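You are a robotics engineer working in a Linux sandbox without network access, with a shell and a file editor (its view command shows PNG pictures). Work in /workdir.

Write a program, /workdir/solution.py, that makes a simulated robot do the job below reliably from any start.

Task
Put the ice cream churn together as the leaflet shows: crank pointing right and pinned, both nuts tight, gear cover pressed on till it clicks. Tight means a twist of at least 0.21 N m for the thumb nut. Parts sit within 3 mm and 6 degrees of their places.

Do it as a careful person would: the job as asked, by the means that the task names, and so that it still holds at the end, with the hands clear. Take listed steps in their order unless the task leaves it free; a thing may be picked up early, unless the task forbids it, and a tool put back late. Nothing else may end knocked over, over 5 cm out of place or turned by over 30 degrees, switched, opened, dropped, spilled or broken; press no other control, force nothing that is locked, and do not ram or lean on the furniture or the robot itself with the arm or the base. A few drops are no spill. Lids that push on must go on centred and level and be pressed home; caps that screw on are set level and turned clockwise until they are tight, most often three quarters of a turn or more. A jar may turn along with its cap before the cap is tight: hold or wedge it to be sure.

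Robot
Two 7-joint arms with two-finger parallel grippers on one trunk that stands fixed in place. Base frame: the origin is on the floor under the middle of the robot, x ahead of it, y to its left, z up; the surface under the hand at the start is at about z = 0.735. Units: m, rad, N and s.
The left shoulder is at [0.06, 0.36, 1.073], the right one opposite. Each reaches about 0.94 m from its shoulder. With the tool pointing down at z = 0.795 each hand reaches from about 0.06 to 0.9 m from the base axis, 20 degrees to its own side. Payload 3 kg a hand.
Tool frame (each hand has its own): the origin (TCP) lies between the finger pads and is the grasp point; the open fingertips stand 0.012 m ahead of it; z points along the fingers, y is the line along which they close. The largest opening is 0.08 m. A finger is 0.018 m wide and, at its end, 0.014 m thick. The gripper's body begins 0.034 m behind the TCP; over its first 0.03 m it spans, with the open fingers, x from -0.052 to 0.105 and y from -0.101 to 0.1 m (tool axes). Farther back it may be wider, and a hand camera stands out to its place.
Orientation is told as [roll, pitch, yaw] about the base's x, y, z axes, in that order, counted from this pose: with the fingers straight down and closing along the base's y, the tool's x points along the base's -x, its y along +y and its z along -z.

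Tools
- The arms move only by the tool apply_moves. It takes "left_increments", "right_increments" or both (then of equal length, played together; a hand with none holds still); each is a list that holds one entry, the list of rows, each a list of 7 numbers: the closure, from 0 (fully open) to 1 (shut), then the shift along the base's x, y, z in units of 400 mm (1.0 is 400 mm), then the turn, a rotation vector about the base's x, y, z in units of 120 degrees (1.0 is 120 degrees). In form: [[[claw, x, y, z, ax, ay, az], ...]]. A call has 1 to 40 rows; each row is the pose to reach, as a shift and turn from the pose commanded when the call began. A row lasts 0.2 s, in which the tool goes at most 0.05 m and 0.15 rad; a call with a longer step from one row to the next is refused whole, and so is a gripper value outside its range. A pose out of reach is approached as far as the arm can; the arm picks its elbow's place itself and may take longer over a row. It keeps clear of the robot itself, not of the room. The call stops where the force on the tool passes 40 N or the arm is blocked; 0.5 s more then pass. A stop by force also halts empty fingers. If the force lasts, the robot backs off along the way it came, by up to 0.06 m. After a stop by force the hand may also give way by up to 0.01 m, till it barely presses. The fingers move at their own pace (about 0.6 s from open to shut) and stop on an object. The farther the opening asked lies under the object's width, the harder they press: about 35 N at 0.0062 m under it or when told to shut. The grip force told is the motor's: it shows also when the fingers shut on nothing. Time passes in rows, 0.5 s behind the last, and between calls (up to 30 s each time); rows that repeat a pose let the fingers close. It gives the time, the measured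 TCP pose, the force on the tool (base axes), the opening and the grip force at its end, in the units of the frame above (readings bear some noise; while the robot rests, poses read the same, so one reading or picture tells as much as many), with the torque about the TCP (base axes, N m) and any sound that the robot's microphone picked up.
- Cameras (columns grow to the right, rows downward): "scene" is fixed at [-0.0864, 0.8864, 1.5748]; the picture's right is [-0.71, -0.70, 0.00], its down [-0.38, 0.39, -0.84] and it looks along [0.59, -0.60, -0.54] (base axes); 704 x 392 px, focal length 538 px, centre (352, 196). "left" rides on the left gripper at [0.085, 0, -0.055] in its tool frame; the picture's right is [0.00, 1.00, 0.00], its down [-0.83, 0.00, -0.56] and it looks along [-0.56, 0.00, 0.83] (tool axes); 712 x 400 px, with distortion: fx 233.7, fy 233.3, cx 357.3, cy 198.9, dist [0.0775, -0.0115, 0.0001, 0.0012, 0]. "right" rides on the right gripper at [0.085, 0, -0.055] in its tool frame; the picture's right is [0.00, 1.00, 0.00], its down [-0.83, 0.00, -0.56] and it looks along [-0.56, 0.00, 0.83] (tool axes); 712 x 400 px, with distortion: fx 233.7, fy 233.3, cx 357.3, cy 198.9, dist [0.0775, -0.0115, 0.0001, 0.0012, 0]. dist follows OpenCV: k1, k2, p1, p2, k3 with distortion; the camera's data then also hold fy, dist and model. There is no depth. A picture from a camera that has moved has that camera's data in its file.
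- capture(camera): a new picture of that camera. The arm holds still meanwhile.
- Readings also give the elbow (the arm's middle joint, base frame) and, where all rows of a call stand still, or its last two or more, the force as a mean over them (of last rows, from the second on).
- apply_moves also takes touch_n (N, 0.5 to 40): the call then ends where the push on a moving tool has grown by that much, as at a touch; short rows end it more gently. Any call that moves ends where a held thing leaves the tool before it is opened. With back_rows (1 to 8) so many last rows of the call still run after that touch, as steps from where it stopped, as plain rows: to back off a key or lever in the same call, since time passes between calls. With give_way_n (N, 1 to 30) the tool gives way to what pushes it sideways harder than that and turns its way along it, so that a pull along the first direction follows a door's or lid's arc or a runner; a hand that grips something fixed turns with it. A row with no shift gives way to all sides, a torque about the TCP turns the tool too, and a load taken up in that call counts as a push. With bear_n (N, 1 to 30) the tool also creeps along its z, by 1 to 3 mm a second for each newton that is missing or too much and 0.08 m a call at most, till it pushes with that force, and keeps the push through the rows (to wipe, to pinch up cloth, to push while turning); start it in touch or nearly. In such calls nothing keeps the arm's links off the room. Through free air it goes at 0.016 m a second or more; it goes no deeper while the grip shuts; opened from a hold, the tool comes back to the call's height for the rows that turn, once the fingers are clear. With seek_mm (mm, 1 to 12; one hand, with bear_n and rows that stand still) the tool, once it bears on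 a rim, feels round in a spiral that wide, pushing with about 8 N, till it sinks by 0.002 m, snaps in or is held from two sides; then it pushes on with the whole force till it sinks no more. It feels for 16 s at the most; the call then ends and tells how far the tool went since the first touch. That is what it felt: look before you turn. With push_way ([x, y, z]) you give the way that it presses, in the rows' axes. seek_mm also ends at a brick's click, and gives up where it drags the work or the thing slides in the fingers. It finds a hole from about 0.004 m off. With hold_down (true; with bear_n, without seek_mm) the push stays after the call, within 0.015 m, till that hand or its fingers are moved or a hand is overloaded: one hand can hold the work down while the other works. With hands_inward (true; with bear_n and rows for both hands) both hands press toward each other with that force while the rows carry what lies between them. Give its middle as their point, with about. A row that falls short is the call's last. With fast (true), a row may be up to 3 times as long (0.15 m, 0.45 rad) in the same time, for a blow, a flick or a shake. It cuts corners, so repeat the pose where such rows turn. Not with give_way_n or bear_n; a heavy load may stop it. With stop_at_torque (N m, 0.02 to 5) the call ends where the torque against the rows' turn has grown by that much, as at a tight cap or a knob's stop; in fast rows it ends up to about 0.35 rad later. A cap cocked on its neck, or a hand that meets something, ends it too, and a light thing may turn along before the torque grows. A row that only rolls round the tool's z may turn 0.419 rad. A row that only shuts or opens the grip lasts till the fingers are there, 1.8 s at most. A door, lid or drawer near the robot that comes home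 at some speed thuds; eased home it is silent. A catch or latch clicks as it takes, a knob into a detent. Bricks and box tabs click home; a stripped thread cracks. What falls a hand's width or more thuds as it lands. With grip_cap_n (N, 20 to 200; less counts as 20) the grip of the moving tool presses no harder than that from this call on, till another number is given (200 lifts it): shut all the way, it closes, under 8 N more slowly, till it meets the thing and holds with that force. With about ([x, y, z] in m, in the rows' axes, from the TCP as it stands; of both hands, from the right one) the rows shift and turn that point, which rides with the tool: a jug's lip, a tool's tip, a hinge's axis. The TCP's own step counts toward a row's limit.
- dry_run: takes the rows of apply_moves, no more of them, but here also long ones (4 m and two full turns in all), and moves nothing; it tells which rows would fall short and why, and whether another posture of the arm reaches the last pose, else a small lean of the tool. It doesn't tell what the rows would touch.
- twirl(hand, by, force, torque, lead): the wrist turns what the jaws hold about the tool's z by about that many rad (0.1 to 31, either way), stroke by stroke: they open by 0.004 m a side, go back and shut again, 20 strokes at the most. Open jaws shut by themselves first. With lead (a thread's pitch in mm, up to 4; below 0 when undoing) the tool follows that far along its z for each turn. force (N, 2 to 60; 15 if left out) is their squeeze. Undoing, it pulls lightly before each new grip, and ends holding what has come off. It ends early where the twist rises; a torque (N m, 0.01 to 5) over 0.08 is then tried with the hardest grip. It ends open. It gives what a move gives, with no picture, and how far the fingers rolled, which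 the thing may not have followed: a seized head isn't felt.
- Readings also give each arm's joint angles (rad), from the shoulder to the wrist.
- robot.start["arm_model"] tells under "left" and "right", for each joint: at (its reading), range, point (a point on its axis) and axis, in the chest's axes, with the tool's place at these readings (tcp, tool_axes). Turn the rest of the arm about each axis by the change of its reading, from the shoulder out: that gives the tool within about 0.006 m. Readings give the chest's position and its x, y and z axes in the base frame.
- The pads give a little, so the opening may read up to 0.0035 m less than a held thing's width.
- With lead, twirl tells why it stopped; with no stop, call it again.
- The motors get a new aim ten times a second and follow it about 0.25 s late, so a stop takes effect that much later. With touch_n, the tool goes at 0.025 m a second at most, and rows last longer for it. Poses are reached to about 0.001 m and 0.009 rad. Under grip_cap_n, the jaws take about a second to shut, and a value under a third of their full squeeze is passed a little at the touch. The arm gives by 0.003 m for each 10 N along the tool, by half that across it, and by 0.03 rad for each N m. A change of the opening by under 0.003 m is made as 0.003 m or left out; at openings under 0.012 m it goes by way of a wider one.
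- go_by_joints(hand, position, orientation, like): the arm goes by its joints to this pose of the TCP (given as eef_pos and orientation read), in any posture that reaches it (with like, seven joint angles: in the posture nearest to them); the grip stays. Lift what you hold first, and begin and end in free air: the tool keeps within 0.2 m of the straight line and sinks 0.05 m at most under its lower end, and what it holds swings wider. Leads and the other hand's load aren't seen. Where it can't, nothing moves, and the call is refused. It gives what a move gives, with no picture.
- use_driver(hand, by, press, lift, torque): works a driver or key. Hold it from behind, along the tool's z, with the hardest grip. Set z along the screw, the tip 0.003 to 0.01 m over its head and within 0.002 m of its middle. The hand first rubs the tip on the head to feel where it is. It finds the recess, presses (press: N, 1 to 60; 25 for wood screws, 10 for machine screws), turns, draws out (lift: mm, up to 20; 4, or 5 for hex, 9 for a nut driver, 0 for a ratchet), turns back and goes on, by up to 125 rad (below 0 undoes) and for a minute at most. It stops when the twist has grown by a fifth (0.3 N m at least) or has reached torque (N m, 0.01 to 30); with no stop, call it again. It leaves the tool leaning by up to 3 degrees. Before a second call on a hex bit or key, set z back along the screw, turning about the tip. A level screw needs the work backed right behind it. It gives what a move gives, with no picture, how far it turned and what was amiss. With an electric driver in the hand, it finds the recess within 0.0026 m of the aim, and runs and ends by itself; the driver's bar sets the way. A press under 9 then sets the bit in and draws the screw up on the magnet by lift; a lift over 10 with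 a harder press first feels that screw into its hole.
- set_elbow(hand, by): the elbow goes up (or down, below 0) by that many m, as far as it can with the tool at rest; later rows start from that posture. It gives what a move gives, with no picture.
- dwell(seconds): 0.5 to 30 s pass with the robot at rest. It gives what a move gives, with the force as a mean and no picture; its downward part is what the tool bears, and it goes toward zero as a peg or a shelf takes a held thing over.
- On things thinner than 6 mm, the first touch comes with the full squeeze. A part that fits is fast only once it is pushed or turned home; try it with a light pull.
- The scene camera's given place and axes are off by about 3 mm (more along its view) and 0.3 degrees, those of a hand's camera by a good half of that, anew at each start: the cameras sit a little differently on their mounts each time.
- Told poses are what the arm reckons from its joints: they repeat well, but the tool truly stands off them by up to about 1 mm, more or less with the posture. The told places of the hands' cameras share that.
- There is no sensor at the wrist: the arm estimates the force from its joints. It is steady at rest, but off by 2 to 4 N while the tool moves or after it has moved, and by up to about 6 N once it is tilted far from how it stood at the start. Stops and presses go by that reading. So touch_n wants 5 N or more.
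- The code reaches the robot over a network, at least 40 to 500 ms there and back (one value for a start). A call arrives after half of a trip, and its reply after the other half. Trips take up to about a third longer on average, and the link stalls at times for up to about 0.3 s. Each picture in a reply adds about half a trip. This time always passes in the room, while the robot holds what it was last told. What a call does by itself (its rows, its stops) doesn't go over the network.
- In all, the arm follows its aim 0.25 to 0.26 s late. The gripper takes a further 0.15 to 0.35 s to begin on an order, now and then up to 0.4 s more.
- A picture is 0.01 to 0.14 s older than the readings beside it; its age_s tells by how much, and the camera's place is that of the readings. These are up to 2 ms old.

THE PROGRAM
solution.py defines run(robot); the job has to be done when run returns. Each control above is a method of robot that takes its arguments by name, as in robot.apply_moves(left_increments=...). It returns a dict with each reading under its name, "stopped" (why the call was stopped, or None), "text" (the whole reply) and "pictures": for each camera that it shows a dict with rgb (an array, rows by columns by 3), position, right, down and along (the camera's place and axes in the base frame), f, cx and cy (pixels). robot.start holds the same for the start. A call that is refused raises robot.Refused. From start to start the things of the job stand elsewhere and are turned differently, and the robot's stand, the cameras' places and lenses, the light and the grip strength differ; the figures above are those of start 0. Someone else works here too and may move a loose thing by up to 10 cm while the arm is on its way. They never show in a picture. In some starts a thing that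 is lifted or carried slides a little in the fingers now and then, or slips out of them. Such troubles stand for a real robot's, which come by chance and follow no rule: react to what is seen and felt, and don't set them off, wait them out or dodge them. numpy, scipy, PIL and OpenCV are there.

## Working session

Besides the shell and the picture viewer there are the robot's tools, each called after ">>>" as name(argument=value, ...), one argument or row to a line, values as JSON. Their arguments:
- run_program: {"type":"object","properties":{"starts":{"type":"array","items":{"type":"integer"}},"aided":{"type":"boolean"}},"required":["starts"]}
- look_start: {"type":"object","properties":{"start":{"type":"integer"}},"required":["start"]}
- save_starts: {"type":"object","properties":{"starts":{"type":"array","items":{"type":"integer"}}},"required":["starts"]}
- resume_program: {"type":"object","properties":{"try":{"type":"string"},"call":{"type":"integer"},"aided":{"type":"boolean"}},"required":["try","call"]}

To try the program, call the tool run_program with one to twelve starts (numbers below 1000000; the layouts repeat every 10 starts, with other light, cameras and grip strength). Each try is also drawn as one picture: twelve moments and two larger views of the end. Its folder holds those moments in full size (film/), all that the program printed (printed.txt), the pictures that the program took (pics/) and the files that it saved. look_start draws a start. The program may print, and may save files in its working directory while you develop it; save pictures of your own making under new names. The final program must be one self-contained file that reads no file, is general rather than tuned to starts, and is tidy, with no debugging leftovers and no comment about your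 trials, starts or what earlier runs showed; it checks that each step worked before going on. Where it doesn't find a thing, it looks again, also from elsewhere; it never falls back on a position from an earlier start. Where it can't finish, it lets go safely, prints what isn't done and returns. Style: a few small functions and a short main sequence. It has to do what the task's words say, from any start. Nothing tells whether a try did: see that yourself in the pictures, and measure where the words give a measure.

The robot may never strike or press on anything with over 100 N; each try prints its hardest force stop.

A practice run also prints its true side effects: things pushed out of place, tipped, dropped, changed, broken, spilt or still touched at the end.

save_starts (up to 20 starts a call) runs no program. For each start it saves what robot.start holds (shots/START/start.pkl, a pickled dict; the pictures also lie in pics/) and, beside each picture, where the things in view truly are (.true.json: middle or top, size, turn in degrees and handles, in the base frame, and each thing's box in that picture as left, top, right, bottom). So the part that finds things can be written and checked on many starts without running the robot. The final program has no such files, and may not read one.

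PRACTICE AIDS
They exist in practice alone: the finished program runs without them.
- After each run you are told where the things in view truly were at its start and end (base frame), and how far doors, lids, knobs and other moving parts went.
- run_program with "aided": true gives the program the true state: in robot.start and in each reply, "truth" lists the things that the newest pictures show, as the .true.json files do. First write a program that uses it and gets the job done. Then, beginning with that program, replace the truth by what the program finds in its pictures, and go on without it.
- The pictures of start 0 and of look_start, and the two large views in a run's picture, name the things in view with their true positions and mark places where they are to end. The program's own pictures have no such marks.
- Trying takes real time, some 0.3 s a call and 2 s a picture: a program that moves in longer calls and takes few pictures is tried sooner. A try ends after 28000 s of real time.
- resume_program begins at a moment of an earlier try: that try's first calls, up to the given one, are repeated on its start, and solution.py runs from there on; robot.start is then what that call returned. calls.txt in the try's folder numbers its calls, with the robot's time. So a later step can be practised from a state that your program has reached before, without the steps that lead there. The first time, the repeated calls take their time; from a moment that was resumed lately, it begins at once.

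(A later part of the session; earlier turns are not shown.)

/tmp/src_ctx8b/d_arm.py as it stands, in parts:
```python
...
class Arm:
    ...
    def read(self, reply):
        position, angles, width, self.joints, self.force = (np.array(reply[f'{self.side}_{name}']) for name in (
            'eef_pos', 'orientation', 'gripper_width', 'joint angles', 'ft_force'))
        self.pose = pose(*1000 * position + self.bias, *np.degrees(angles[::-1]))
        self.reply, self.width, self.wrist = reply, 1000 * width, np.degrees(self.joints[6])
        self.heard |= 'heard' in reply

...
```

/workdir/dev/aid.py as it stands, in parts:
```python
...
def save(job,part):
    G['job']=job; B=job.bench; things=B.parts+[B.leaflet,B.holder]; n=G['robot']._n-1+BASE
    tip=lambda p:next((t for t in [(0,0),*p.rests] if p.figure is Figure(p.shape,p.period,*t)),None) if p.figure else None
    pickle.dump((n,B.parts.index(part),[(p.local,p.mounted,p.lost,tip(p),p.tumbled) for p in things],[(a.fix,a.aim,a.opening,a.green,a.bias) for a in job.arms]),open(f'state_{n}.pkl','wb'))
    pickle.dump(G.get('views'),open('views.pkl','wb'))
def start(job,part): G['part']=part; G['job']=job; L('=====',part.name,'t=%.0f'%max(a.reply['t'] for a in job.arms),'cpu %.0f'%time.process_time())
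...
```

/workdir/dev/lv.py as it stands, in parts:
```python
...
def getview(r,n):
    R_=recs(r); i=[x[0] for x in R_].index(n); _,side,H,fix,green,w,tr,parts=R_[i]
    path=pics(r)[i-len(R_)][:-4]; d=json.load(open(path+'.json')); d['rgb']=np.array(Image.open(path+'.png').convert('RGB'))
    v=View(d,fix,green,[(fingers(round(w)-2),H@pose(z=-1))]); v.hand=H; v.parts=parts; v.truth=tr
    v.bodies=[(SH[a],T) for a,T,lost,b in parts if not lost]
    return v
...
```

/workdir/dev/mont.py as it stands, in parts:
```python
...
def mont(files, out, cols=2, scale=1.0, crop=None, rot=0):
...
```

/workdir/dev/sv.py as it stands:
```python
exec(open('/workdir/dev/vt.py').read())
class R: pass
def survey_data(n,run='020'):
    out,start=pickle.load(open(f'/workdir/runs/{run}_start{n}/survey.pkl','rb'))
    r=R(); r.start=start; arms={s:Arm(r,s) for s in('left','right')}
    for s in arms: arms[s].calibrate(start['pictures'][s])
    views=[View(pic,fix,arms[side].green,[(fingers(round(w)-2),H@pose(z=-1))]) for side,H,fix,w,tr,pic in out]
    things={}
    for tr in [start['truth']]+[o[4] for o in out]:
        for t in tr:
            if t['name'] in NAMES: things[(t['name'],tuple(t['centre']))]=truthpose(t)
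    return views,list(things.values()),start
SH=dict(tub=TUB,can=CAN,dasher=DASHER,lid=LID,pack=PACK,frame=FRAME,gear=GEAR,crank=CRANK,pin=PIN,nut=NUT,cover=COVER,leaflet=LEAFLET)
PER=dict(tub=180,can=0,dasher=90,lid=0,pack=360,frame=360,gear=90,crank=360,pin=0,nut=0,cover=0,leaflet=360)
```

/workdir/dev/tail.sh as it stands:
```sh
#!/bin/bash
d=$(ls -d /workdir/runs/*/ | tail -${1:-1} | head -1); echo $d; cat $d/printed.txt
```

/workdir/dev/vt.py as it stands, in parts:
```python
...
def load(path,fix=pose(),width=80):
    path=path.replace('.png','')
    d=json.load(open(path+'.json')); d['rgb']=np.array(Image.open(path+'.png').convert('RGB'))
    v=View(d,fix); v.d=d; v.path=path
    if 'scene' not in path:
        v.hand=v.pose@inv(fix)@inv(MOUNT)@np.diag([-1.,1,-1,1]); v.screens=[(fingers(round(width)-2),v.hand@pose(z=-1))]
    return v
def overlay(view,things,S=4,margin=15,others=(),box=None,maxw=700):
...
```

```bash
cd /workdir && grep -E 'STAGED|RECOVER|find|take|PUT|SHOVE|DRAG|PULL|CHECK|LEAN|left the|blocked|=====' runs/049_start69/log.txt | cut -c1-200 | tail -n +121; cat dev/aid.py
```

```text
#1178 take nut left (721.5 379.8 753.9 60.9 42.0 0.0) -> (537.8 35.6 895.9 -39.3 -48.0 -0.0) cpu 375
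#1189     l (721.5 379.6 884.8 61.2 41.6 -0.2) F (-0.3 -1.3 1.7) w0.0 the held thing left the tool 
#1189 RECOVER stopped in row 5 (left hand): the held thing left the tool; the commanded pose is now the measured one
#1200 find nut wide (710.3 357.7 744.0) yaw -137 tilt 0 
#1212 find nut near (710.1 358.3 744.0) yaw -176 tilt 0 true-est (-1.1 -0.3 -0.0) yaw 0 tilt 0/0
#1212 take nut left (710.1 358.2 750.0 4.3 0.0 0.0) -> (542.4 31.8 893.5 -39.3 0.0 0.0) cpu 388
#1251 ===== gear t=2517 cpu 390
#1251 take gear right (748.6 -293.5 761.6 -13.1 0.0 0.0) -> (638.6 42.2 897.5 50.6 0.0 0.0) cpu 394
#1257 RECOVER the gear does not lie as planned
#1257 take gear right (748.2 -293.7 761.6 -4.9 0.0 0.0) -> (638.6 42.2 897.5 35.6 0.0 0.0) cpu 395
#1269 STAGED DROP gear (748.2 -293.7 867.3 -5.1 0.0 0.0) up 106
#1270 RECOVER staged 7
#1282 find gear wide (720.3 -264.1 748.7) yaw 133 tilt 115 
#1293 find gear near (720.1 -263.9 748.7) yaw 134 tilt 115 true-est (-1.1 -0.1 0.3) yaw 0 tilt 115/115
#1293 take gear right (711.1 -254.6 751.5 -45.5 -25.0 0.0) -> (775.0 -279.4 769.6 90.0 47.0 -0.0) cpu 419
#1303 PUT DOWN gear (775.0 -279.4 769.6) tilt 47
#1323 find gear near (774.7 -268.0 748.0) yaw -169 tilt 0 true-est (-0.7 0.0 -0.0) yaw -0 tilt 0/0
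#1323 take gear right (774.7 -268.0 761.6 11.1 0.0 0.0) -> (638.6 42.2 897.5 5.6 0.0 0.0) cpu 428
#1344 ===== cover t=2702 cpu 429
#1344 take cover right (642.1 -278.6 753.0 14.4 0.0 0.0) -> (639.0 43.3 897.5 36.3 0.0 0.0) cpu 431
#1356 STAGED DROP cover (640.1 -150.4 918.0 23.1 0.1 -0.1) up 165
#1357 RECOVER staged 8
#1369 find cover wide (661.0 -85.8 747.3) yaw 24 tilt 180 
#1380 find cover near (660.1 -85.3 747.3) yaw 39 tilt 180 true-est (-1.1 -0.7 0.7) yaw 0 tilt 180/180
#1380 take cover right (660.0 -85.0 758.9 114.1 -30.0 -0.0) -> (669.1 -239.8 761.3 120.0 48.0 0.0) cpu 443
#1390 PUT DOWN cover (669.1 -239.8 761.3) tilt 48
#1391     r (660.4 -85.5 878.8 114.1 -29.9 0.0) F (-2.0 -1.3 0.9) w22.8 the held thing left the tool 
#1391 RECOVER stopped in row 5 (right hand): the held thing left the tool; the commanded pose is now the measured one
#1391 PUT DOWN cover (659.6 -84.8 758.9) tilt 30
#1407 find cover wide (741.4 -58.5 747.3) yaw -100 tilt 0 
#1418 find cover near (741.6 -58.9 747.3) yaw 36 tilt 0 true-est (-1.6 -0.1 -0.3) yaw 0 tilt 0/0
#1418 take cover right (738.7 -57.6 758.9 155.5 -12.0 0.0) -> (641.6 45.3 903.4 36.3 -12.0 -0.0) cpu 455
#1442 ===== crank t=2877 cpu 456
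#1442 take crank right (770.9 -74.4 755.2 88.5 -12.0 0.0) -> (602.9 118.3 883.8 5.8 -12.0 -0.0) cpu 458
#1452     r (771.9 -74.2 853.2 89.0 -12.2 0.0) F (-0.4 -0.2 1.1) w0.0 the held thing left the tool 
#1452 RECOVER stopped in row 3 (right hand): the held thing left the tool; the commanded pose is now the measured one
#1464 find crank wide (758.5 -21.5 747.4) yaw 37 tilt 0 
#1475 find crank near (758.4 -21.1 747.4) yaw 37 tilt 0 true-est (-1.4 -0.9 -0.4) yaw 0 tilt 0/0
#1488 PULLED (638.5 42.7 735.0 -84.1 0.0 0.0) goal (582.1 63.2 735.0 -84.1 0.0 0.0) []
#1497 find tub wide (604.5 51.7 809.2) yaw 77 tilt 0 true-est (-1.5 -0.7 -0.2) yaw 0 tilt 0/0
#1509 PULLED (604.5 51.7 735.0 76.8 0.0 0.0) goal (548.1 72.2 735.0 76.8 0.0 0.0) []
#1518 find tub wide LOST
#1532 find tub wide (555.3 69.1 809.2) yaw 76 tilt 0 true-est (-1.3 -0.1 -0.2) yaw -0 tilt 0/0
#1532 take crank right (763.4 -61.3 750.4 36.8 0.0 0.0) -> (593.4 -64.3 879.0 76.1 0.0 0.0) cpu 536
#1603 RECOVER the crank does not go in
#1603 PUT DOWN crank (763.0 -61.2 750.4) tilt 0
#1622 find crank near (758.2 -21.5 747.4) yaw 36 tilt 0 true-est (-1.2 -0.5 -0.4) yaw 1 tilt 0/0
#1635 find tub wide LOST
#1649 find tub wide (554.8 68.8 809.2) yaw 76 tilt 0 true-est (-0.8 0.2 -0.2) yaw 0 tilt 0/0
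#1649 take crank right (763.0 -61.7 750.4 36.4 0.0 0.0) -> (591.2 -65.0 879.0 75.4 0.0 0.0) cpu 594
#1720 RECOVER the crank does not go in
#1720 PUT DOWN crank (762.6 -61.7 750.4) tilt 0
#1739 find crank near (758.5 -21.8 747.4) yaw 36 tilt 0 true-est (-1.5 -1.2 -0.4) yaw -0 tilt 0/0
#1750 find tub wide (555.1 68.9 809.2) yaw 77 tilt 0 true-est (-1.1 0.1 -0.2) yaw -1 tilt 0/0
#1750 take crank right (762.9 -62.1 750.4 36.0 0.0 0.0) -> (594.9 -64.0 879.0 76.8 0.0 0.0) cpu 617
#1822 RECOVER the crank does not go in
#1822 PUT DOWN crank (762.7 -62.4 750.4) tilt 0
#1841 find crank near (763.1 -17.2 747.4) yaw 36 tilt 0 true-est (-1.1 -0.8 -0.4) yaw 0 tilt 0/0
#1852 find tub wide (555.3 69.0 809.2) yaw 77 tilt 0 true-est (-1.3 0.0 -0.2) yaw -1 tilt 0/0
#1852 take crank right (767.6 -57.5 750.4 35.9 0.0 0.0) -> (595.1 -63.9 879.0 76.8 0.0 0.0) cpu 641
#1923 RECOVER the crank does not go in


# ---- dev logging (never in the final file)
import pickle, time, traceback, warnings
warnings.filterwarnings('ignore')
np.set_printoptions(precision=1, suppress=True, linewidth=220)
NAMES={'churn tub':'tub','cream can':'can','churn dasher':'dasher','can lid':'lid','freezer pack':'pack','gear frame':'frame','drive gear':'gear','churn crank':'crank','crank pin':'pin','thumb nut':'nut','gear cover':'cover'}
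LOG=open('log.txt','w',buffering=1); LAST={}; G={}
def L(*a): print('#%d'%(G['robot']._n-1+BASE),*a,file=LOG)
BASE=0
def nums(T): return np.r_[T[:3,3],Rotation.from_matrix(T[:3,:3]).as_euler('xyz',degrees=True)[::-1]]
def f(v): return '('+' '.join('%.1f'%x for x in v)+')'
def tilt(T): return np.degrees(np.arccos(np.clip(T[2,2],-1,1)))
def vs(part):
    ts=[t for t in LAST.get('truth',[]) if NAMES.get(t['name'])==part.name]
    if not ts: return ''
    c=part.middle; t=min(ts,key=lambda t:np.linalg.norm(np.array(t['centre'])*1000-c))
    return 'true-est %s yaw %.0f tilt %s/%.0f'%(f(np.array(t['centre'])*1000-c),wrap(t['yaw']+90-yaw_of(part.pose),part.period) if part.period and t['tilt']<30 else 0,t['tilt'],tilt(part.pose))
def hook(cls,name,after=None,before=None):
    old=getattr(cls,name)
    def new(s,*a,**k):
        b=before(s,*a,**k) if before else None
        r=old(s,*a,**k)
        if after: after(s,r,b,*a,**k)
        return r
    setattr(cls,name,new)
def _read(s,r,b,reply):
    G['robot']=s.robot
    x={k:reply[k] for k in reply if k not in ('text','truth','pictures','stopped','t','arm_model','taken') and not k.startswith(('left_','right_','chest','stop')) and 'joints allow' not in k}
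    if x or reply.get('stopped'): L('   ',s.side[0],f(nums(s.pose)),'F',f(reply[s.side+'_ft_force']),'w%.1f'%s.width,(reply.get('stopped') or '').split('): ')[-1].replace('the force on the tool changed by as much as was asked','TOUCH;').split(';')[0][:45],x or '')
hook(Arm,'read',_read)
def look(s):
    r=s.robot.capture(camera=s.side); LAST.clear(); LAST.update(r); a=s.aim; s.locate(r['pictures'][s.side]); d=s.pose[:3,3]-a[:3,3]
    if np.linalg.norm(d)>2.5: L('  OFFSET',f(d))
    v=View(r['pictures'][s.side], s.fix, s.green, [(fingers(round(s.width) - 2), s.pose @ pose(z=-1))])
    G.setdefault('views',[]).append((G['robot']._n-1+BASE,s.side,s.pose,s.fix,s.green,s.width,r.get('truth'),[(p.name,p.pose if p.local is not None else None,p.lost,type(p.base).__name__) for p in G['job'].bench.parts]))
    return v
Arm.look=look
pre=lambda s,p,*a,**k: p.pose if p.local is not None else None
hook(Bench,'find',lambda s,r,b,p,v,near=None:L('find',p.name,'wide' if near is None else 'near','LOST' if p.lost else f(p.middle)+' yaw %.0f tilt %.0f '%(yaw_of(p.pose),tilt(p.pose))+(vs(p) if near is not None or p.name=='tub' else '')) if p.lost or b is not None else 0,pre)
hook(Bench,'measure',lambda s,r,b,p,v,sp:L('  meas',p.name,'q%.2f'%r,'d',f(nums(inv(b)@p.pose)[:4]),vs(p)),pre)
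hook(Bench,'measure_lean',lambda s,r,b,p,v:L('  LEAN',p.name,f(nums(inv(b)@p.pose)),vs(p)) if abs(tilt(b)-tilt(p.pose))+abs(b[2,3]-p.pose[2,3])>0.01 else 0,pre)
hook(Bench,'measure_held',lambda s,r,b,p,v:L('  held',p.name,'q%.2f'%r,'d',f(nums(inv(p.base.pose)@p.pose@inv(b)@p.base.pose)),vs(p)),pre)
hook(Bench,'measure_churn',lambda s,r,b,*a:L('  churn d',f(nums(inv(b)@s.tub.pose)[[0,1,3]]),vs(s.tub).split(' tilt')[0]),lambda s,*a:s.tub.pose)
hook(Bench,'check',lambda s,r,b,v:L('CHECK lost',[p.name for p in s.parts if p.lost]) if r else 0)
hook(Job,'take',lambda s,r,b,p,plan:L('  took w%.1f'%plan.arm.width),lambda s,p,plan:L('take',p.name,plan.arm.side,f(nums(p.pose@plan.grip)),'->',f(nums(plan.end@plan.grip)),'cpu %.0f'%time.process_time()))
hook(Job,'put_down',None,lambda s,p,T:L('PUT DOWN',p.name,f(T[:3,3]),'tilt %.0f'%tilt(T)))
hook(Job,'drag',None,lambda s,p:L('SHOVE',p.name,f(p.middle),'yaw %.0f tilt %.0f'%(yaw_of(p.pose),tilt(p.pose))))
hook(Arm,'move',lambda s,r,b,g,*a,**k:L('  DRAGGED',s.side,f(nums(b)),'->',f(nums(s.pose)),'F',f(s.force)) if 'bear_n' in k else 0,lambda s,*a,**k:s.pose)
hook(Job,'pull',lambda s,r,b,g:L('PULLED',f(nums(b)),'goal',f(nums(g[0])),[(a.side,f(nums(a.pose))) for a in s.arms if a.pose[0,3]>500]),lambda s,g:s.bench.tub.pose)
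hook(Arm,'set_jaws',lambda s,r,b,o:L('   pinch w%.1f'%s.width,f(nums(s.pose)),'F',f(s.force),vs(G['job'].bench.dasher)) if o==0 and s.width<9 else 0)
hook(Job,'insert',None,lambda s,p,t:G.update(turn=t))
hook(Job,'release',None,lambda s,p:L('  in',p.name,f(nums(inv(p.target()@G['turn'])@p.pose))))
hook(Bench,'sits_level',lambda s,r,b,p,v:L('  level' if r else 'COCKED','%.1f'%tilt(p.pose),vs(p)))
hook(Arm,'bear',lambda s,r,b,w,n,**k:L('  BEAR',n,'moved',f(s.pose[:3,3]-b[:3,3])) if np.linalg.norm(s.pose[:3,3]-b[:3,3])>1.5 else 0,lambda s,*a,**k:s.pose)
hook(Arm,'untwist',None,lambda s:L('UNTWIST',s.side,f(s.joints)))
def _rec(s):
    m=traceback.format_exc().strip().split('\n')[-1].split('Setback: ')[-1][:110]; L('RECOVER',m); k=(G.get('part'),m); G[k]=G.get(k,0)+1
    if G[k]>=G.get('limit',4): pickle.dump(G.get('views'),open('views.pkl','wb')); raise SystemExit('dev stop: '+m)
hook(Job,'recover',None,_rec)
def save(job,part):
    G['job']=job; B=job.bench; things=B.parts+[B.leaflet,B.holder]; n=G['robot']._n-1+BASE
    tip=lambda p:next((t for t in [(0,0),*p.rests] if p.figure is Figure(p.shape,p.period,*t)),None) if p.figure else None
    pickle.dump((n,B.parts.index(part),[(p.local,p.mounted,p.lost,tip(p),p.tumbled) for p in things],[(a.fix,a.aim,a.opening,a.green,a.bias) for a in job.arms]),open(f'state_{n}.pkl','wb'))
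    pickle.dump(G.get('views'),open('views.pkl','wb'))
def start(job,part): G['part']=part; G['job']=job; L('=====',part.name,'t=%.0f'%max(a.reply['t'] for a in job.arms),'cpu %.0f'%time.process_time())
hook(Job,'achieve',None,start)
hook(Job,'survey',lambda s,r,b:save(s,G['part']),lambda s:save(s,G['part']))
hook(Job,'park',lambda s,r,b:pickle.dump(G.get('views'),open('views.pkl','wb')))
def restore(robot,STATE):
    global BASE
    cal=Arm.calibrate; Arm.calibrate=lambda s,p:0
    class Q: start=dict(robot.start,pictures={'left':0,'right':0}); _n=1
    G['robot']=Q; job=Job(Q); Arm.calibrate=cal; B=job.bench
    BASE,i,ps,ar=pickle.loads(STATE); G['job']=job; G['robot']=robot; BASE+=1-robot._n; G['part']=B.parts[i]
    for p,(T,m,lost,tip,tu) in zip(B.parts+[B.leaflet,B.holder],ps): p.local,p.base,p.lost,p.figure,p.tumbled=T,p.parent if m else None,lost,tip and Figure(p.shape,p.period,*tip),tu
    for a,(fx,aim,o,g,bias) in zip(job.arms,ar): a.robot,a.fix,a.aim,a.pose,a.opening,a.green,a.bias=robot,fx,aim,aim,o,g,bias
    return job,i
def go_on(robot,STATE,last=99):
    job,i=restore(robot,STATE)
    for part in job.bench.parts[i:last]:
        if not job.achieve(part): print('Not done',part.name); break
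    job.park()
def stage_drops(robot,p=0.45,most=None,over_tub=0.0,only=None):
    rng=np.random.default_rng(int(robot.start['pictures']['scene']['rgb'].sum())%100003); old=Job.cruise; count={}
    def cruise(s,arm,goal):
        held=[q for q in s.bench.parts if q.base is arm]
        if held and not count.get(('t',id(s.taken_at),G['robot']._n//8)) and apart(arm.aim,s.taken_at)[0]<30 and count.get(held[0],0)<(most or {}).get(held[0].name,1) and (not only or held[0].name in only) and rng.random()<p:
            q=held[0]; count[q]=count.get(q,0)+1; along=rng.random()<0.55; up=165 if along else rng.uniform(80,165)
            arm.rise(s.taken_at[2,3]+up-arm.aim[2,3],25); path=[arm.aim]
            if along:
                top=pose(z=max(0,arm.aim[2,3]-goal[2,3]))@goal; path=[arm.drawn_in(H) for H in arm.path(top)]
                if rng.random()>=over_tub: path=[H for H in path if np.linalg.norm(H[:2,3]-s.bench.tub.pose[:2,3])>165] or [arm.aim]; k=rng.integers(len(path))
                else: k=max(0,len(path)-1-rng.integers(4))
                if k: arm.go(path[k-1],35)
                path=path[k:k+2]
            arm.opening=min(80,arm.width+10); arm.play(path+[path[-1]]*2); L('STAGED DROP',q.name,f(nums(path[0])),'up %.0f'%up); arm.set_jaws(0)
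            G['limit']=G.get('limit',4); raise Setback('staged %d'%sum(count.values()))
        old(s,arm,goal)
    Job.cruise=cruise
```

```bash
cd /workdir && grep -E 'STAGED|RECOVER|find|take|PUT|SHOVE|DRAG|PULL|CHECK|LEAN|left the|blocked|=====' runs/049_start62/log.txt | cut -c1-200 | head -60; echo; grep -E 'STAGED|RECOVER|find|take|PUT|SHOVE|DRAG|PULL|CHECK|LEAN|left the|blocked|=====' runs/049_start66/log.txt | cut -c1-200 | head -70
```

```text
#0 ===== tub t=0 cpu 1
#10 take nut left (639.8 127.4 750.0 -25.2 0.0 0.0) -> (625.0 225.0 750.0 -0.0 0.0 0.0) cpu 41
#20 PUT DOWN nut (625.0 225.0 750.0) tilt 0
#23 STAGED DROP nut (628.7 200.6 915.0 -6.3 0.0 0.0) up 165
#24 RECOVER staged 1
#35 find nut wide (635.4 177.1 748.0) yaw -68 tilt 90 
#47 find nut near (636.0 177.8 748.0) yaw -70 tilt 90 true-est (1.0 0.2 1.0) yaw 0 tilt 90/90
#59 PULLED (824.7 109.3 735.0 -5.9 0.0 0.0) goal (722.0 80.0 735.0 0.0 0.0 0.0) [('left', '(645.4 52.3 912.4 -69.6 -0.2 -0.0)')]
#68 find tub wide (723.6 83.2 809.2) yaw 0 tilt 0 true-est (1.4 0.8 -0.2) yaw -0 tilt 0/0
#68 ===== can t=156 cpu 62
#68 take can left (845.6 300.2 823.0 1.8 -6.0 0.0) -> (723.4 83.4 837.0 -44.6 -6.0 0.0) cpu 63
#80 STAGED DROP can (846.1 300.3 911.5 1.8 -6.0 -0.0) up 88
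#81 RECOVER staged 2
#92 find can wide (841.1 299.1 784.0) yaw -13 tilt 0 
#104 find can near (842.2 299.3 784.0) yaw -58 tilt 0 true-est (0.8 -0.3 -0.0) yaw 0 tilt 0/0
#104 take can left (841.8 299.3 823.0 2.1 -6.0 0.0) -> (723.4 83.4 837.0 -44.6 -6.0 0.0) cpu 73
#115     l (841.5 299.3 956.1 1.9 -5.9 0.1) F (-0.3 0.8 -0.1) w26.1 the held thing left the tool 
#115 RECOVER stopped in row 5 (left hand): the held thing left the tool; the commanded pose is now the measured one
#115 PUT DOWN can (841.5 299.1 823.0) tilt 6
#129 find can wide (857.1 173.6 772.7) yaw 98 tilt 90 
#141 find can near (858.2 173.2 772.7) yaw 97 tilt 90 true-est (0.8 -0.2 0.3) yaw 0 tilt 90/90
#141 take can left (851.5 213.4 778.9 -93.6 -34.6 18.3) -> (725.0 590.7 779.2 -90.0 -36.0 0.0) cpu 84
#148 CHECK lost ['can', 'frame']
#148 RECOVER something has been moved
#158 find frame wide (871.1 -189.0 745.3) yaw 18 tilt 0 
#158 find can wide (857.1 173.4 772.7) yaw 97 tilt 90 
#169 find frame near (872.2 -189.0 745.3) yaw 18 tilt 0 true-est (-0.2 -0.0 -0.3) yaw 0 tilt 0/0
#182 find can near (858.1 173.4 772.7) yaw 97 tilt 90 true-est (0.9 -0.4 0.3) yaw 0 tilt 90/90
#182 take can left (851.4 213.5 778.9 -93.6 -34.6 18.3) -> (725.0 590.7 779.2 -90.0 -36.0 0.0) cpu 103
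#189 CHECK lost ['can', 'frame']
#189 RECOVER something has been moved
#199 find frame wide (871.0 -189.2 745.3) yaw 18 tilt 0 
#199 find can wide (857.1 173.5 772.7) yaw 98 tilt 90 
#210 find frame near (872.2 -189.1 745.3) yaw 18 tilt 0 true-est (-0.2 0.1 -0.3) yaw 0 tilt 0/0
#223 find can near (858.1 173.5 772.7) yaw 97 tilt 90 true-est (0.9 -0.5 0.3) yaw 0 tilt 90/90
#223 take can left (851.3 213.7 778.9 -93.4 -34.6 18.3) -> (725.0 590.7 779.2 -90.0 -36.0 0.0) cpu 120
#230 CHECK lost ['can', 'frame']
#230 RECOVER something has been moved
#242 find frame wide (871.1 -188.7 745.3) yaw 18 tilt 0 
#242 find can wide (857.4 173.0 772.7) yaw -83 tilt 90 
#253 find frame near (872.2 -189.0 745.3) yaw 18 tilt 0 true-est (-0.2 -0.0 -0.3) yaw 0 tilt 0/0
#266 find can near (858.2 173.6 772.7) yaw 97 tilt 90 true-est (0.8 -0.6 0.3) yaw 0 tilt 90/90
#266 take can left (851.5 213.7 778.9 -93.5 -34.6 18.3) -> (725.0 590.7 779.2 -90.0 -36.0 0.0) cpu 137
#273 CHECK lost ['can', 'frame']
#273 RECOVER something has been moved

#0 ===== tub t=0 cpu 1
#22 PULLED (795.0 99.0 735.0 12.8 0.0 0.0) goal (722.0 80.0 735.0 0.0 0.0 0.0) [('left', '(641.0 65.7 912.8 -80.0 0.1 0.1)')]
#31 find tub wide (727.1 81.8 809.2) yaw 0 tilt 0 true-est (-1.1 0.2 -0.2) yaw -0 tilt 0/0
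#31 ===== can t=88 cpu 47
#31 take can left (848.7 310.1 823.0 1.5 -6.0 0.0) -> (726.9 82.0 837.0 -44.8 -6.0 0.0) cpu 48
#43 STAGED DROP can (847.8 309.6 946.1 1.5 -6.0 0.0) up 123
#44 RECOVER staged 1
#50 CHECK lost ['can', 'dasher']
#55 find dasher wide LOST
#55 find can wide (808.2 408.5 772.7) yaw -36 tilt 90 
#67 find can near (808.8 407.7 772.7) yaw 143 tilt 90 true-est (0.2 0.3 0.3) yaw 0 tilt 90/90
#72 CHECK lost ['dasher', 'pack']
#81 find pack wide (729.8 436.3 789.8) yaw -5 tilt 0 
#81 find dasher wide (857.3 451.1 798.0) yaw -82 tilt 0 
#93 find pack near (729.8 435.9 789.8) yaw -5 tilt 0 true-est (-0.8 0.1 0.2) yaw 0 tilt 0/0
#103 find dasher near (856.7 450.7 798.0) yaw -82 tilt 0 true-est (-0.7 0.3 1.0) yaw -0 tilt 0/0
#103 take dasher left (856.1 450.6 855.0 8.3 -12.0 0.0) -> (849.4 525.0 855.0 -0.0 -12.0 0.0) cpu 110
#112 PUT DOWN dasher (849.4 525.0 855.0) tilt 12
#114 STAGED DROP dasher (856.6 450.4 1007.1 8.3 -12.0 0.0) up 152
#115 RECOVER staged 2
#128 find dasher wide (858.0 451.0 798.0) yaw -82 tilt 0 
#138 find dasher near (856.7 450.2 798.0) yaw 8 tilt 0 true-est (-0.7 0.8 1.0) yaw -0 tilt 0/0
#138 take dasher left (856.1 450.1 855.0 8.2 -12.0 0.0) -> (849.4 525.0 855.0 -0.0 -12.0 0.0) cpu 127
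#147 PUT DOWN dasher (849.4 525.0 855.0) tilt 12
#164 find dasher near (849.3 524.4 798.0) yaw 90 tilt 0 true-est (-0.3 0.6 1.0) yaw 0 tilt 0/0
#164 take can left (837.4 381.7 779.3 -27.5 15.5 31.3) -> (675.0 588.5 780.3 90.0 18.0 -0.0) cpu 134
#172     l (835.2 372.8 804.4 -27.6 14.5 31.0) F (-0.6 -1.3 0.5) w79.9 the arm was blocked (forearm on something out {'the left forearm leant on something, up to 44 N': '', 'hardest press of base, tru
#172 RECOVER the hand has met something
#172 take can left (836.6 380.1 779.3 -27.7 15.5 31.3) -> (675.0 588.5 780.3 90.0 18.0 -0.0) cpu 136
#179     l (828.8 372.2 805.3 -27.3 15.8 31.3) F (1.1 -0.9 1.2) w79.9 the arm was blocked {'the left forearm leant on something, up to 102 N': '', 'hardest press of base, trunk or arm so far': '43 N'}
#179 RECOVER stopped in row 2 (left hand): the arm was blocked; the commanded pose is now the measured one
#179 take can left (839.0 384.1 779.3 -27.2 15.5 31.3) -> (675.0 588.5 780.3 90.0 18.0 -0.0) cpu 138
#187     l (837.6 379.3 799.1 -27.2 15.1 31.1) F (1.0 -0.1 0.3) w79.9 the arm was blocked (forearm on something out {'the left forearm leant on something, up to 45 N': '', 'hardest press of base, trun
#187 RECOVER the hand has met something
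#187 take can left (839.1 383.9 779.3 -27.5 15.5 31.3) -> (675.0 588.5 780.3 90.0 18.0 -0.0) cpu 140
#193 RECOVER the can does not lie as planned
#205 find can wide (805.1 404.1 772.7) yaw -35 tilt 90 
#217 find can near (805.2 403.0 772.7) yaw 144 tilt 90 true-est (-0.2 -0.0 0.3) yaw 0 tilt 90/90
#217 take can left (834.4 377.6 779.3 -26.3 15.5 31.3) -> (675.0 588.5 780.3 90.0 18.0 -0.0) cpu 151
#228 PUT DOWN can (675.0 588.5 780.3) tilt 18
#248 find can near (676.1 548.8 772.7) yaw 90 tilt 90 true-est (-1.1 0.2 0.3) yaw 0 tilt 90/90
#248 take can left (676.3 590.7 778.0 89.8 48.0 0.0) -> (670.4 547.3 826.0 30.0 -42.0 -0.0) cpu 157
#258 PUT DOWN can (670.4 547.3 826.0) tilt 42
#279 find can near (676.1 553.3 784.0) yaw -120 tilt 0 true-est (0.9 0.7 -0.0) yaw 0 tilt 180/0
#279 take can left (676.1 553.3 823.0 15.4 0.0 0.0) -> (727.1 81.8 837.0 -44.8 0.0 0.0) cpu 161
#301 ===== dasher t=689 cpu 162
#301 take dasher left (848.7 524.4 855.0 -0.5 -12.0 -0.0) -> (723.7 81.2 872.9 -0.3 -12.0 0.0) cpu 163
#312     l (849.0 524.4 1007.9 -0.3 -12.0 -0.2) F (-0.4 0.1 0.6) w0.0 the held thing left the tool {'heard': 'thud', 'hardest press of base, trunk or arm so far': '45 N'}
#312 RECOVER stopped in row 6 (left hand): the held thing left the tool; the commanded pose is now the measured one
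#325 find dasher wide (851.6 553.0 798.0) yaw -1 tilt 0 
#335 find dasher near (851.3 552.3 798.0) yaw -91 tilt 0 true-est (-0.3 -0.3 1.0) yaw -0 tilt 0/0
#335 take dasher left (850.7 552.2 855.0 -0.7 -12.0 -0.0) -> (723.7 81.2 872.9 -0.3 -12.0 0.0) cpu 173
#345     l (851.1 552.1 992.0 -0.6 -12.2 0.2) F (-0.3 -1.6 0.6) w0.0 the held thing left the tool {'hardest press of base, trunk or arm so far': '45 N'}
#345 RECOVER stopped in row 5 (left hand): the held thing left the tool; the commanded pose is now the measured one
#357 find dasher wide (854.1 457.2 760.2) yaw 90 tilt 90 
#367 find dasher near LOST
#380 find dasher wide LOST
#390 RECOVER the dasher is not on its seat
#399 find dasher wide LOST
#413 find dasher wide (853.2 455.2 760.2) yaw 93 tilt 90 
#423 find dasher near LOST
#433 RECOVER the dasher is not on its seat
#442 find dasher wide LOST
#456 find dasher wide LOST
#466 RECOVER the dasher is not on its seat
#477 find dasher wide LOST
#491 find dasher wide LOST
#501 RECOVER the dasher is not on its seat
```

```bash
cd /workdir && sed -n '165,190p' runs/049_start66/calls.txt | cut -c1-200; grep -n "forearm" runs/049_start66/log.txt | cut -c1-400; ls runs/049_start66/film; cat dev/lv.py; ls runs/049_start66/pics | sed -n 40,70p
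```

```text
165 412.6 s apply_moves
166 412.9 s capture
167 414.4 s apply_moves
168 416.4 s apply_moves
169 419.1 s apply_moves
170 419.4 s capture
171 421.3 s apply_moves
172 422.7 s apply_moves
173 425.7 s apply_moves
174 427.9 s apply_moves
175 428.1 s capture
176 430.7 s apply_moves
177 433.3 s apply_moves
178 433.7 s capture
179 435.5 s apply_moves
180 438.6 s apply_moves
181 440.7 s apply_moves
182 441.1 s capture
183 443.7 s apply_moves
184 446.3 s apply_moves
185 446.6 s capture
186 448.4 s apply_moves
187 449.9 s apply_moves
188 453.0 s apply_moves
189 455.0 s apply_moves
190 455.3 s capture
49:#171     l (832.4 370.4 805.3 -27.6 14.9 31.1) F (0.1 -1.2 0.4) w79.9  {'the left forearm leant on something, up to 29 N': ''}
50:#172     l (835.2 372.8 804.4 -27.6 14.5 31.0) F (-0.6 -1.3 0.5) w79.9 the arm was blocked (forearm on something out {'the left forearm leant on something, up to 44 N': '', 'hardest press of base, trunk or arm so far': '43 N'}
53:#173     l (835.4 372.3 938.0 -27.6 14.6 31.0) F (1.5 -2.2 0.9) w79.9  {'the left forearm leant on something, up to 7 N': '', 'hardest press of base, trunk or arm so far': '43 N'}
59:#179     l (828.8 372.2 805.3 -27.3 15.8 31.3) F (1.1 -0.9 1.2) w79.9 the arm was blocked {'the left forearm leant on something, up to 102 N': '', 'hardest press of base, trunk or arm so far': '43 N'}
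68:#186     l (834.0 376.0 803.8 -27.3 15.3 31.2) F (0.9 -1.1 2.4) w79.9  {'the left forearm leant on something, up to 27 N': '', 'hardest press of base, trunk or arm so far': '43 N'}
69:#187     l (837.6 379.3 799.1 -27.2 15.1 31.1) F (1.0 -0.1 0.3) w79.9 the arm was blocked (forearm on something out {'the left forearm leant on something, up to 45 N': '', 'hardest press of base, trunk or arm so far': '45 N'}
00_0s.png
01_57s.png
02_100s.png
03_128s.png
04_187s.png
05_253s.png
06_383s.png
07_476s.png
08_653s.png
09_807s.png
10_1063s.png
11_1143s.png
exec(open('/workdir/dev/sv.py').read())
def rundir(r): return glob.glob(f'/workdir/runs/{r}*')[0]
def recs(r): return pickle.load(open(rundir(r)+'/views.pkl','rb'))
def pics(r): return sorted([f for f in glob.glob(rundir(r)+'/pics/*.png') if not os.path.basename(f).startswith('000')],key=lambda f:int(os.path.basename(f).split('_')[0]))
def getview(r,n):
    R_=recs(r); i=[x[0] for x in R_].index(n); _,side,H,fix,green,w,tr,parts=R_[i]
    path=pics(r)[i-len(R_)][:-4]; d=json.load(open(path+'.json')); d['rgb']=np.array(Image.open(path+'.png').convert('RGB'))
    v=View(d,fix,green,[(fingers(round(w)-2),H@pose(z=-1))]); v.hand=H; v.parts=parts; v.truth=tr
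    v.bodies=[(SH[a],T) for a,T,lost,b in parts if not lost]
    return v
def show(r,ns,box=(0,0,712,400),S=1,cols=2,over=False):
    ims=[]
    for n in ns:
        v=getview(r,n); ims.append(overlay(v,v.bodies,S,box=box,maxw=2000) if over else cv2.resize(v.image[box[1]:box[3],box[0]:box[2]],None,fx=S,fy=S,interpolation=cv2.INTER_CUBIC).clip(0,255).astype(np.uint8))
    mont(ims,'/tmp/m.png',cols)
076_left.png
081_left.json
081_left.png
085_left.json
085_left.png
089_left.json
089_left.png
091_left.json
091_left.png
094_left.json
094_left.png
097_right.json
097_right.png
100_right.json
100_right.png
102_right.json
102_right.png
107_left.json
107_left.png
111_left.json
111_left.png
116_left.json
116_left.png
121_left.json
121_left.png
124_left.json
124_left.png
127_left.json
127_left.png
130_left.json
130_left.png
```

```bash
cd /workdir && python3 -c "
import pickle,numpy as np
np.set_printoptions(precision=4,suppress=True)
s=pickle.load(open('shots/0/start.pkl','rb'))
print(s.keys())
import pprint
pprint.pprint(s['arm_model'],width=200)
"; grep -l forearm runs/*/log.txt; grep -l -E "upper arm|elbow leant|wrist leant|leant" runs/*/log.txt
```

```text
dict_keys(['stopped', 'text', 't', 'left_eef_pos', 'left_orientation', 'left_ft_force', 'left_torque', 'left_gripper_width', 'left_grasp_force', 'left_joint angles', 'left_elbow', 'right_eef_pos', 'right_orientation', 'right_ft_force', 'right_torque', 'right_gripper_width', 'right_grasp_force', 'right_joint angles', 'right_elbow', 'chest position', 'chest axes', 'pictures', 'arm_model'])
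{'left': {'at': [0.11484, -0.33249, 0.13474, 2.28952, 0.04625, 1.18194, 0.2227],
          'axis': [[0.0, 0.0, -1.0], [0.1146, 0.9934, 0.0], [0.3242, -0.0374, -0.9453], [0.2397, 0.9699, 0.0439], [-0.9022, 0.2059, 0.3789], [0.2229, 0.9748, 0.0011], [-0.0004, -0.001, 1.0]],
          'point': [[0.06, 0.36, 0.0], [0.06, 0.36, 0.0], [-0.0424, 0.3718, 0.2987], [0.0331, 0.3519, 0.3254], [0.4091, 0.2621, 0.2561], [0.4091, 0.2621, 0.2561], [0.4949, 0.2426, 0.1491]],
          'range': [[-2.86234, 2.86234], [-1.72788, 1.72788], [-2.86234, 2.86234], [0.10472, 3.03687], [-2.86234, 2.86234], [-0.57596, 3.12414], [-3.64774, 2.07694]],
          'slides': [False, False, False, False, False, False, False],
          'tcp': [0.495, 0.2427, 0.0491],
          'tool_axes': [[-1.0, 0.0021, -0.0004], [0.0021, 1.0, 0.001], [0.0004, 0.001, -1.0]]},
 'right': {'at': [0.19478, 0.03386, 0.08517, 2.02266, -0.00349, 1.0849, 0.2817],
           'axis': [[0.0, 0.0, 1.0], [-0.1936, 0.9811, 0.0], [0.0332, 0.0065, 0.9994], [-0.2763, 0.9611, 0.0029], [0.8496, 0.2456, -0.4667], [-0.2778, 0.9606, -0.0001], [0.0003, -0.0001, -1.0]],
           'point': [[0.06, -0.36, 0.0], [0.06, -0.36, 0.0], [0.0705, -0.3579, 0.3158], [0.1497, -0.3351, 0.313], [0.513, -0.2304, 0.2068], [0.513, -0.2304, 0.2068], [0.5976, -0.206, 0.0998]],
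           'range': [[-2.86234, 2.86234], [-1.72788, 1.72788], [-2.86234, 2.86234], [0.10472, 3.03687], [-2.86234, 2.86234], [-0.57596, 3.12414], [-3.64774, 2.07694]],
           'slides': [False, False, False, False, False, False, False],
           'tcp': [0.5976, -0.206, -0.0002],
           'tool_axes': [[-1.0, 0.0002, -0.0003], [0.0002, 1.0, -0.0001], [0.0003, -0.0001, -1.0]]}}
runs/049_start66/log.txt
runs/049_start66/log.txt
```

View /workdir/runs/049_start66/film.png

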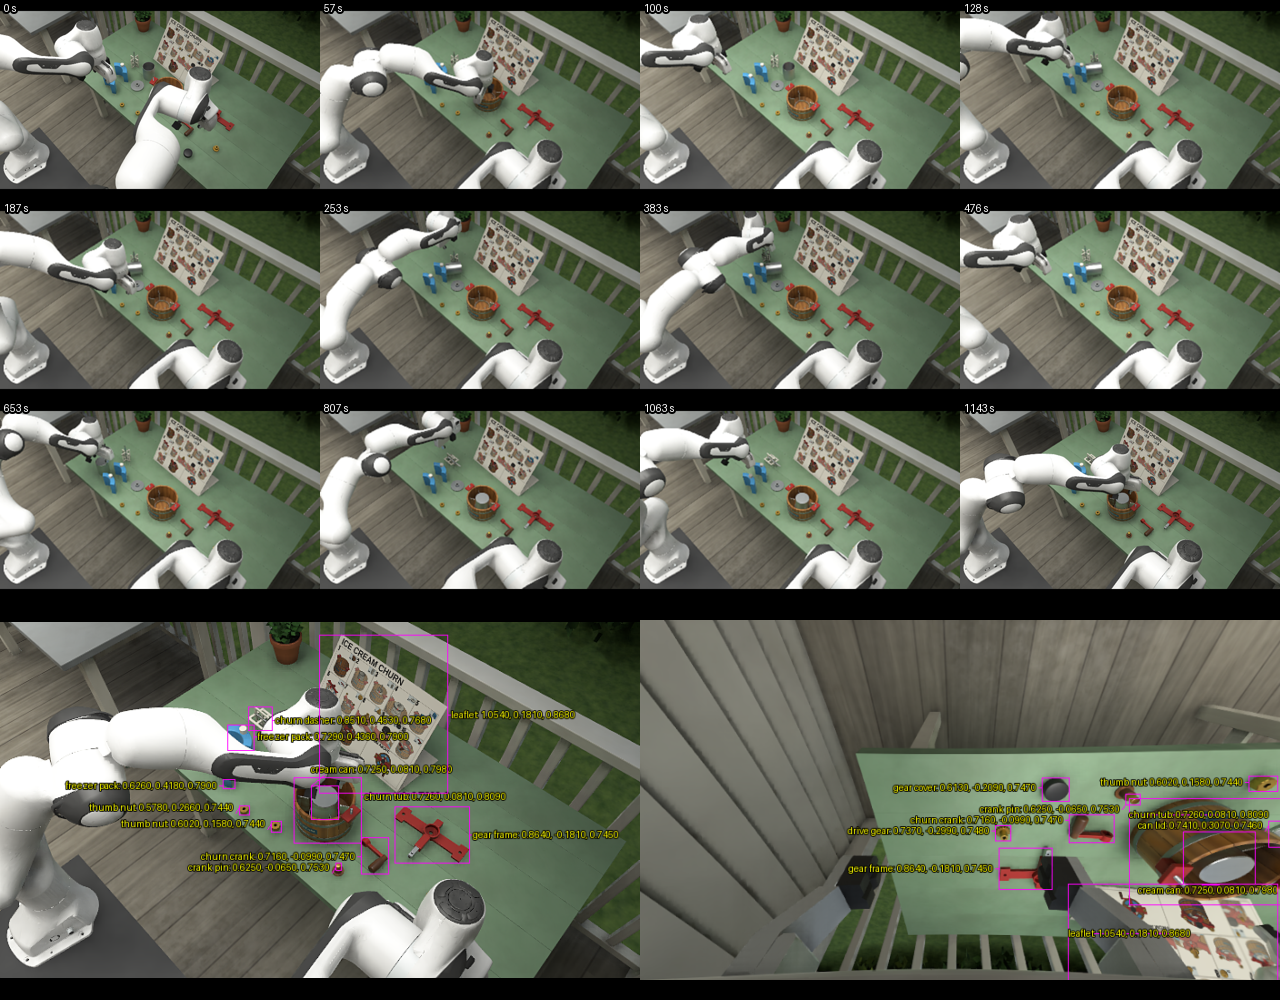

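```bash
cd /workdir && cat > solution.py <<'EOF'
import numpy as np
def run(robot):
    s=robot.start
    print(s['text'])
    print(s['left_joint angles'], s['left_elbow'], s['left_eef_pos'], s['left_orientation'])
    robot.capture(camera='scene')
    robot.capture(camera='right')
EOF
```

```text
(no output)
```

>>> resume_program(
  try="049_start66",
  call=172,
  aided=true,
)

```text
start 66: the program ran to its end; ended at 424 s after 2 calls; force stops 0; side effects: churn tub is still touched; picture: runs/050_start66/film.png
truly, at the start (base frame, m): churn tub middle [0.794, 0.099, 0.809], turned -77.0 degrees; cream can middle [0.848, 0.31, 0.784], turned -78.0 degrees; churn dasher middle [0.852, 0.445, 0.799], turned -87.0 degrees; can lid middle [0.741, 0.308, 0.746], turned -86.0 degrees; freezer pack middle [0.732, 0.433, 0.79], turned -92.0 degrees; freezer pack middle [0.626, 0.418, 0.79], turned -97.0 degrees; gear frame middle [0.864, -0.181, 0.745], turned -88.0 degrees; drive gear middle [0.737, -0.299, 0.748], turned -65.0 degrees; churn crank middle [0.716, -0.099, 0.747], turned -93.0 degrees; crank pin middle [0.625, -0.065, 0.753], turned -90.0 degrees; thumb nut middle [0.578, 0.266, 0.744], turned -108.0 degrees; thumb nut middle [0.602, 0.158, 0.744], turned -118.0 degrees; gear cover middle [0.613, -0.209, 0.747], turned -77.0 degrees
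truly, at the end (base frame, m): churn tub middle [0.726, 0.082, 0.809], turned -90.0 degrees; cream can middle [0.81, 0.411, 0.773], turned 53.0 degrees; churn dasher middle [0.849, 0.525, 0.799], turned -90.0 degrees; can lid middle [0.741, 0.307, 0.746], turned -86.0 degrees; freezer pack middle [0.729, 0.436, 0.79], turned -95.0 degrees; freezer pack middle [0.626, 0.418, 0.79], turned -97.0 degrees; gear frame middle [0.864, -0.181, 0.745], turned -88.0 degrees; drive gear middle [0.737, -0.299, 0.748], turned -65.0 degrees; churn crank middle [0.716, -0.099, 0.747], turned -93.0 degrees; crank pin middle [0.625, -0.065, 0.753], turned -90.0 degrees; thumb nut middle [0.578, 0.266, 0.744], turned -108.0 degrees; thumb nut middle [0.602, 0.158, 0.744], turned -118.0 degrees; gear cover middle [0.613, -0.209, 0.747], turned -77.0 degrees; leaflet middle [1.054, 0.181, 0.868], turned -95.0 degrees; potted parsley middle [1.15, 0.67, 0.841], turned 0.0 degrees
t: 422.7
left_eef_pos: [0.8349, 0.373, 0.8045]
left_orientation: [0.541, 0.253, -0.482]
left_ft_force: [-0.6, -1.3, 0.5]
left_torque: [0.05, -0.2, 0.02]
left_gripper_width: 0.0799
left_grasp_force: 0.0
left_joint angles: [0.569, 1.342, -0.878, 1.033, 0.309, 1.033, -0.48]
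left_elbow: [0.3629, 0.2409, 1.0939]
right_eef_pos: [0.4695, -0.3987, 1.0603]
right_orientation: [0.0, 0.0, 0.0]
right_ft_force: [-1.0, -0.3, 0.6]
right_torque: [-0.07, -0.15, -0.05]
right_gripper_width: 0.0799
right_grasp_force: 0.0
right_joint angles: [-0.126, -0.401, 0.03, 2.519, 0.014, 1.026, -0.105]
right_elbow: [0.0128, -0.3521, 1.396]
left joints allow a turn about the tool's z of: [3.491, -2.618]
the left forearm leant on something, up to 44 N
chest position: [-0.0001, -0.0001, 1.0729]
chest axes: [[1.0, 0.0, 0.0001], [0.0, 1.0, 0.0], [-0.0001, 0.0, 1.0]]
hardest press of base, trunk or arm so far: 43 N
stops so far: 1
stopped in row 3 (left hand): the arm was blocked (forearm on something outside); the commanded pose is now the measured one
[0.569, 1.342, -0.878, 1.033, 0.309, 1.033, -0.48] [0.3629, 0.2409, 1.0939] [0.8349, 0.373, 0.8045] [0.541, 0.253, -0.482]
```

```bash
cd /workdir && ls runs/050_start66/pics && python3 -c "
from PIL import Image
import glob
fs=sorted(glob.glob('runs/050_start66/pics/*scene.png'))
im=Image.open(fs[-1]).crop((150,20,560,300)).resize((1230,840),Image.BICUBIC); im.save('/tmp/m.png')"; grep -n "" dev/tail.sh | head
```

```text
205_scene.json
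205_scene.png
206_right.json
206_right.png
1:#!/bin/bash
2:d=$(ls -d /workdir/runs/*/ | tail -${1:-1} | head -1); echo $d; cat $d/printed.txt
```

View /tmp/m.png

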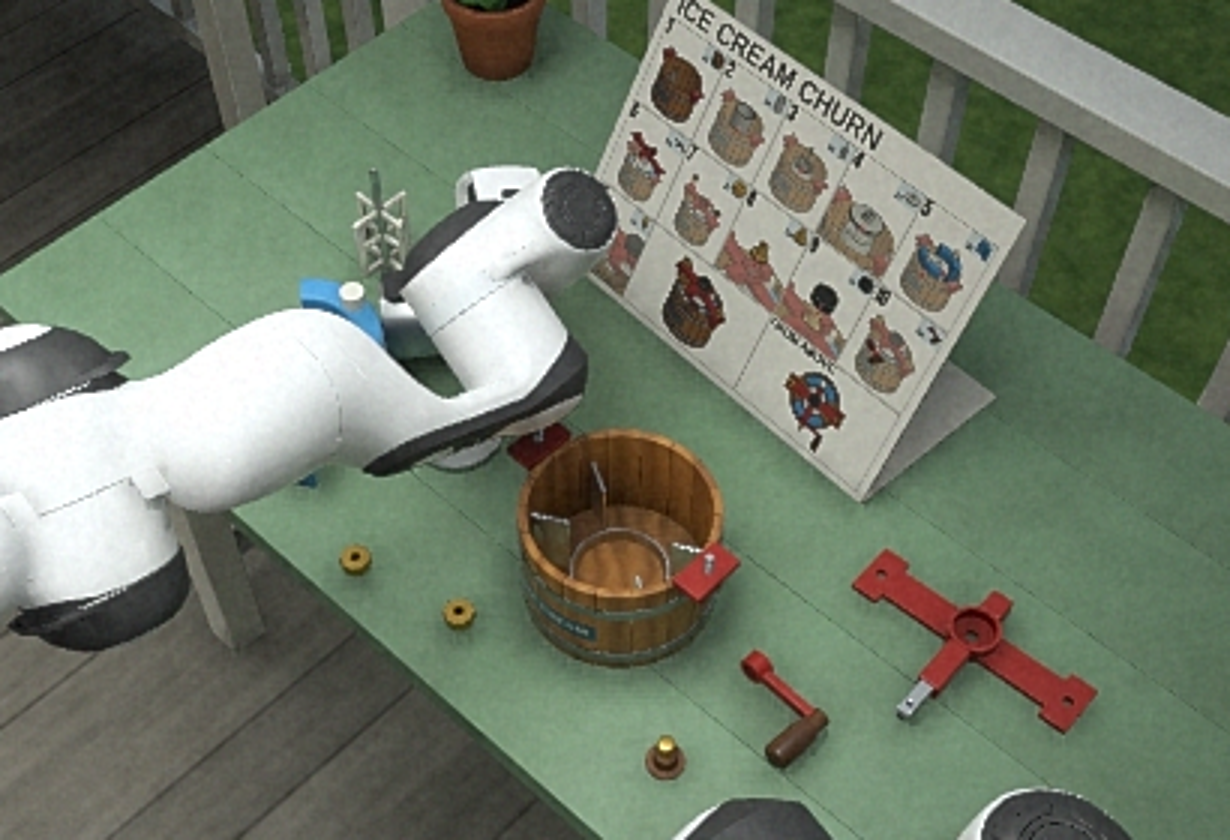

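```bash
cd /workdir && export OMP_NUM_THREADS=1 OPENBLAS_NUM_THREADS=1 && cat dev/sv.py | head -40 && cat > /tmp/a.py <<'EOF'
exec(open('/workdir/dev/lv.py').read())
v=getview('049_start62',148)
ims=[overlay(v,v.bodies,1,box=(0,0,712,400),maxw=2000), v.image.astype(np.uint8), np.array(Image.open('/workdir/shots/0/pics/000_scene.png').convert('RGB').resize((712,400))) ]
import glob
fs=sorted(glob.glob('/workdir/runs/049_start65/film/*.png')); ims.append(np.array(Image.open(fs[9]).convert('RGB').resize((712,400))))
mont(ims,'/tmp/m.png',2)
print(v.hand)
EOF
python3 /tmp/a.py
```

```text
exec(open('/workdir/dev/vt.py').read())
class R: pass
def survey_data(n,run='020'):
    out,start=pickle.load(open(f'/workdir/runs/{run}_start{n}/survey.pkl','rb'))
    r=R(); r.start=start; arms={s:Arm(r,s) for s in('left','right')}
    for s in arms: arms[s].calibrate(start['pictures'][s])
    views=[View(pic,fix,arms[side].green,[(fingers(round(w)-2),H@pose(z=-1))]) for side,H,fix,w,tr,pic in out]
    things={}
    for tr in [start['truth']]+[o[4] for o in out]:
        for t in tr:
            if t['name'] in NAMES: things[(t['name'],tuple(t['centre']))]=truthpose(t)
    return views,list(things.values()),start
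SH=dict(tub=TUB,can=CAN,dasher=DASHER,lid=LID,pack=PACK,frame=FRAME,gear=GEAR,crank=CRANK,pin=PIN,nut=NUT,cover=COVER,leaflet=LEAFLET)
PER=dict(tub=180,can=0,dasher=90,lid=0,pack=360,frame=360,gear=90,crank=360,pin=0,nut=0,cover=0,leaflet=360)
[[ -0.    1.   -0.3 841.6]
 [ -0.8   0.1   0.6 213.2]
 [  0.6   0.3   0.8 816.7]
 [  0.    0.    0.    1. ]]
```

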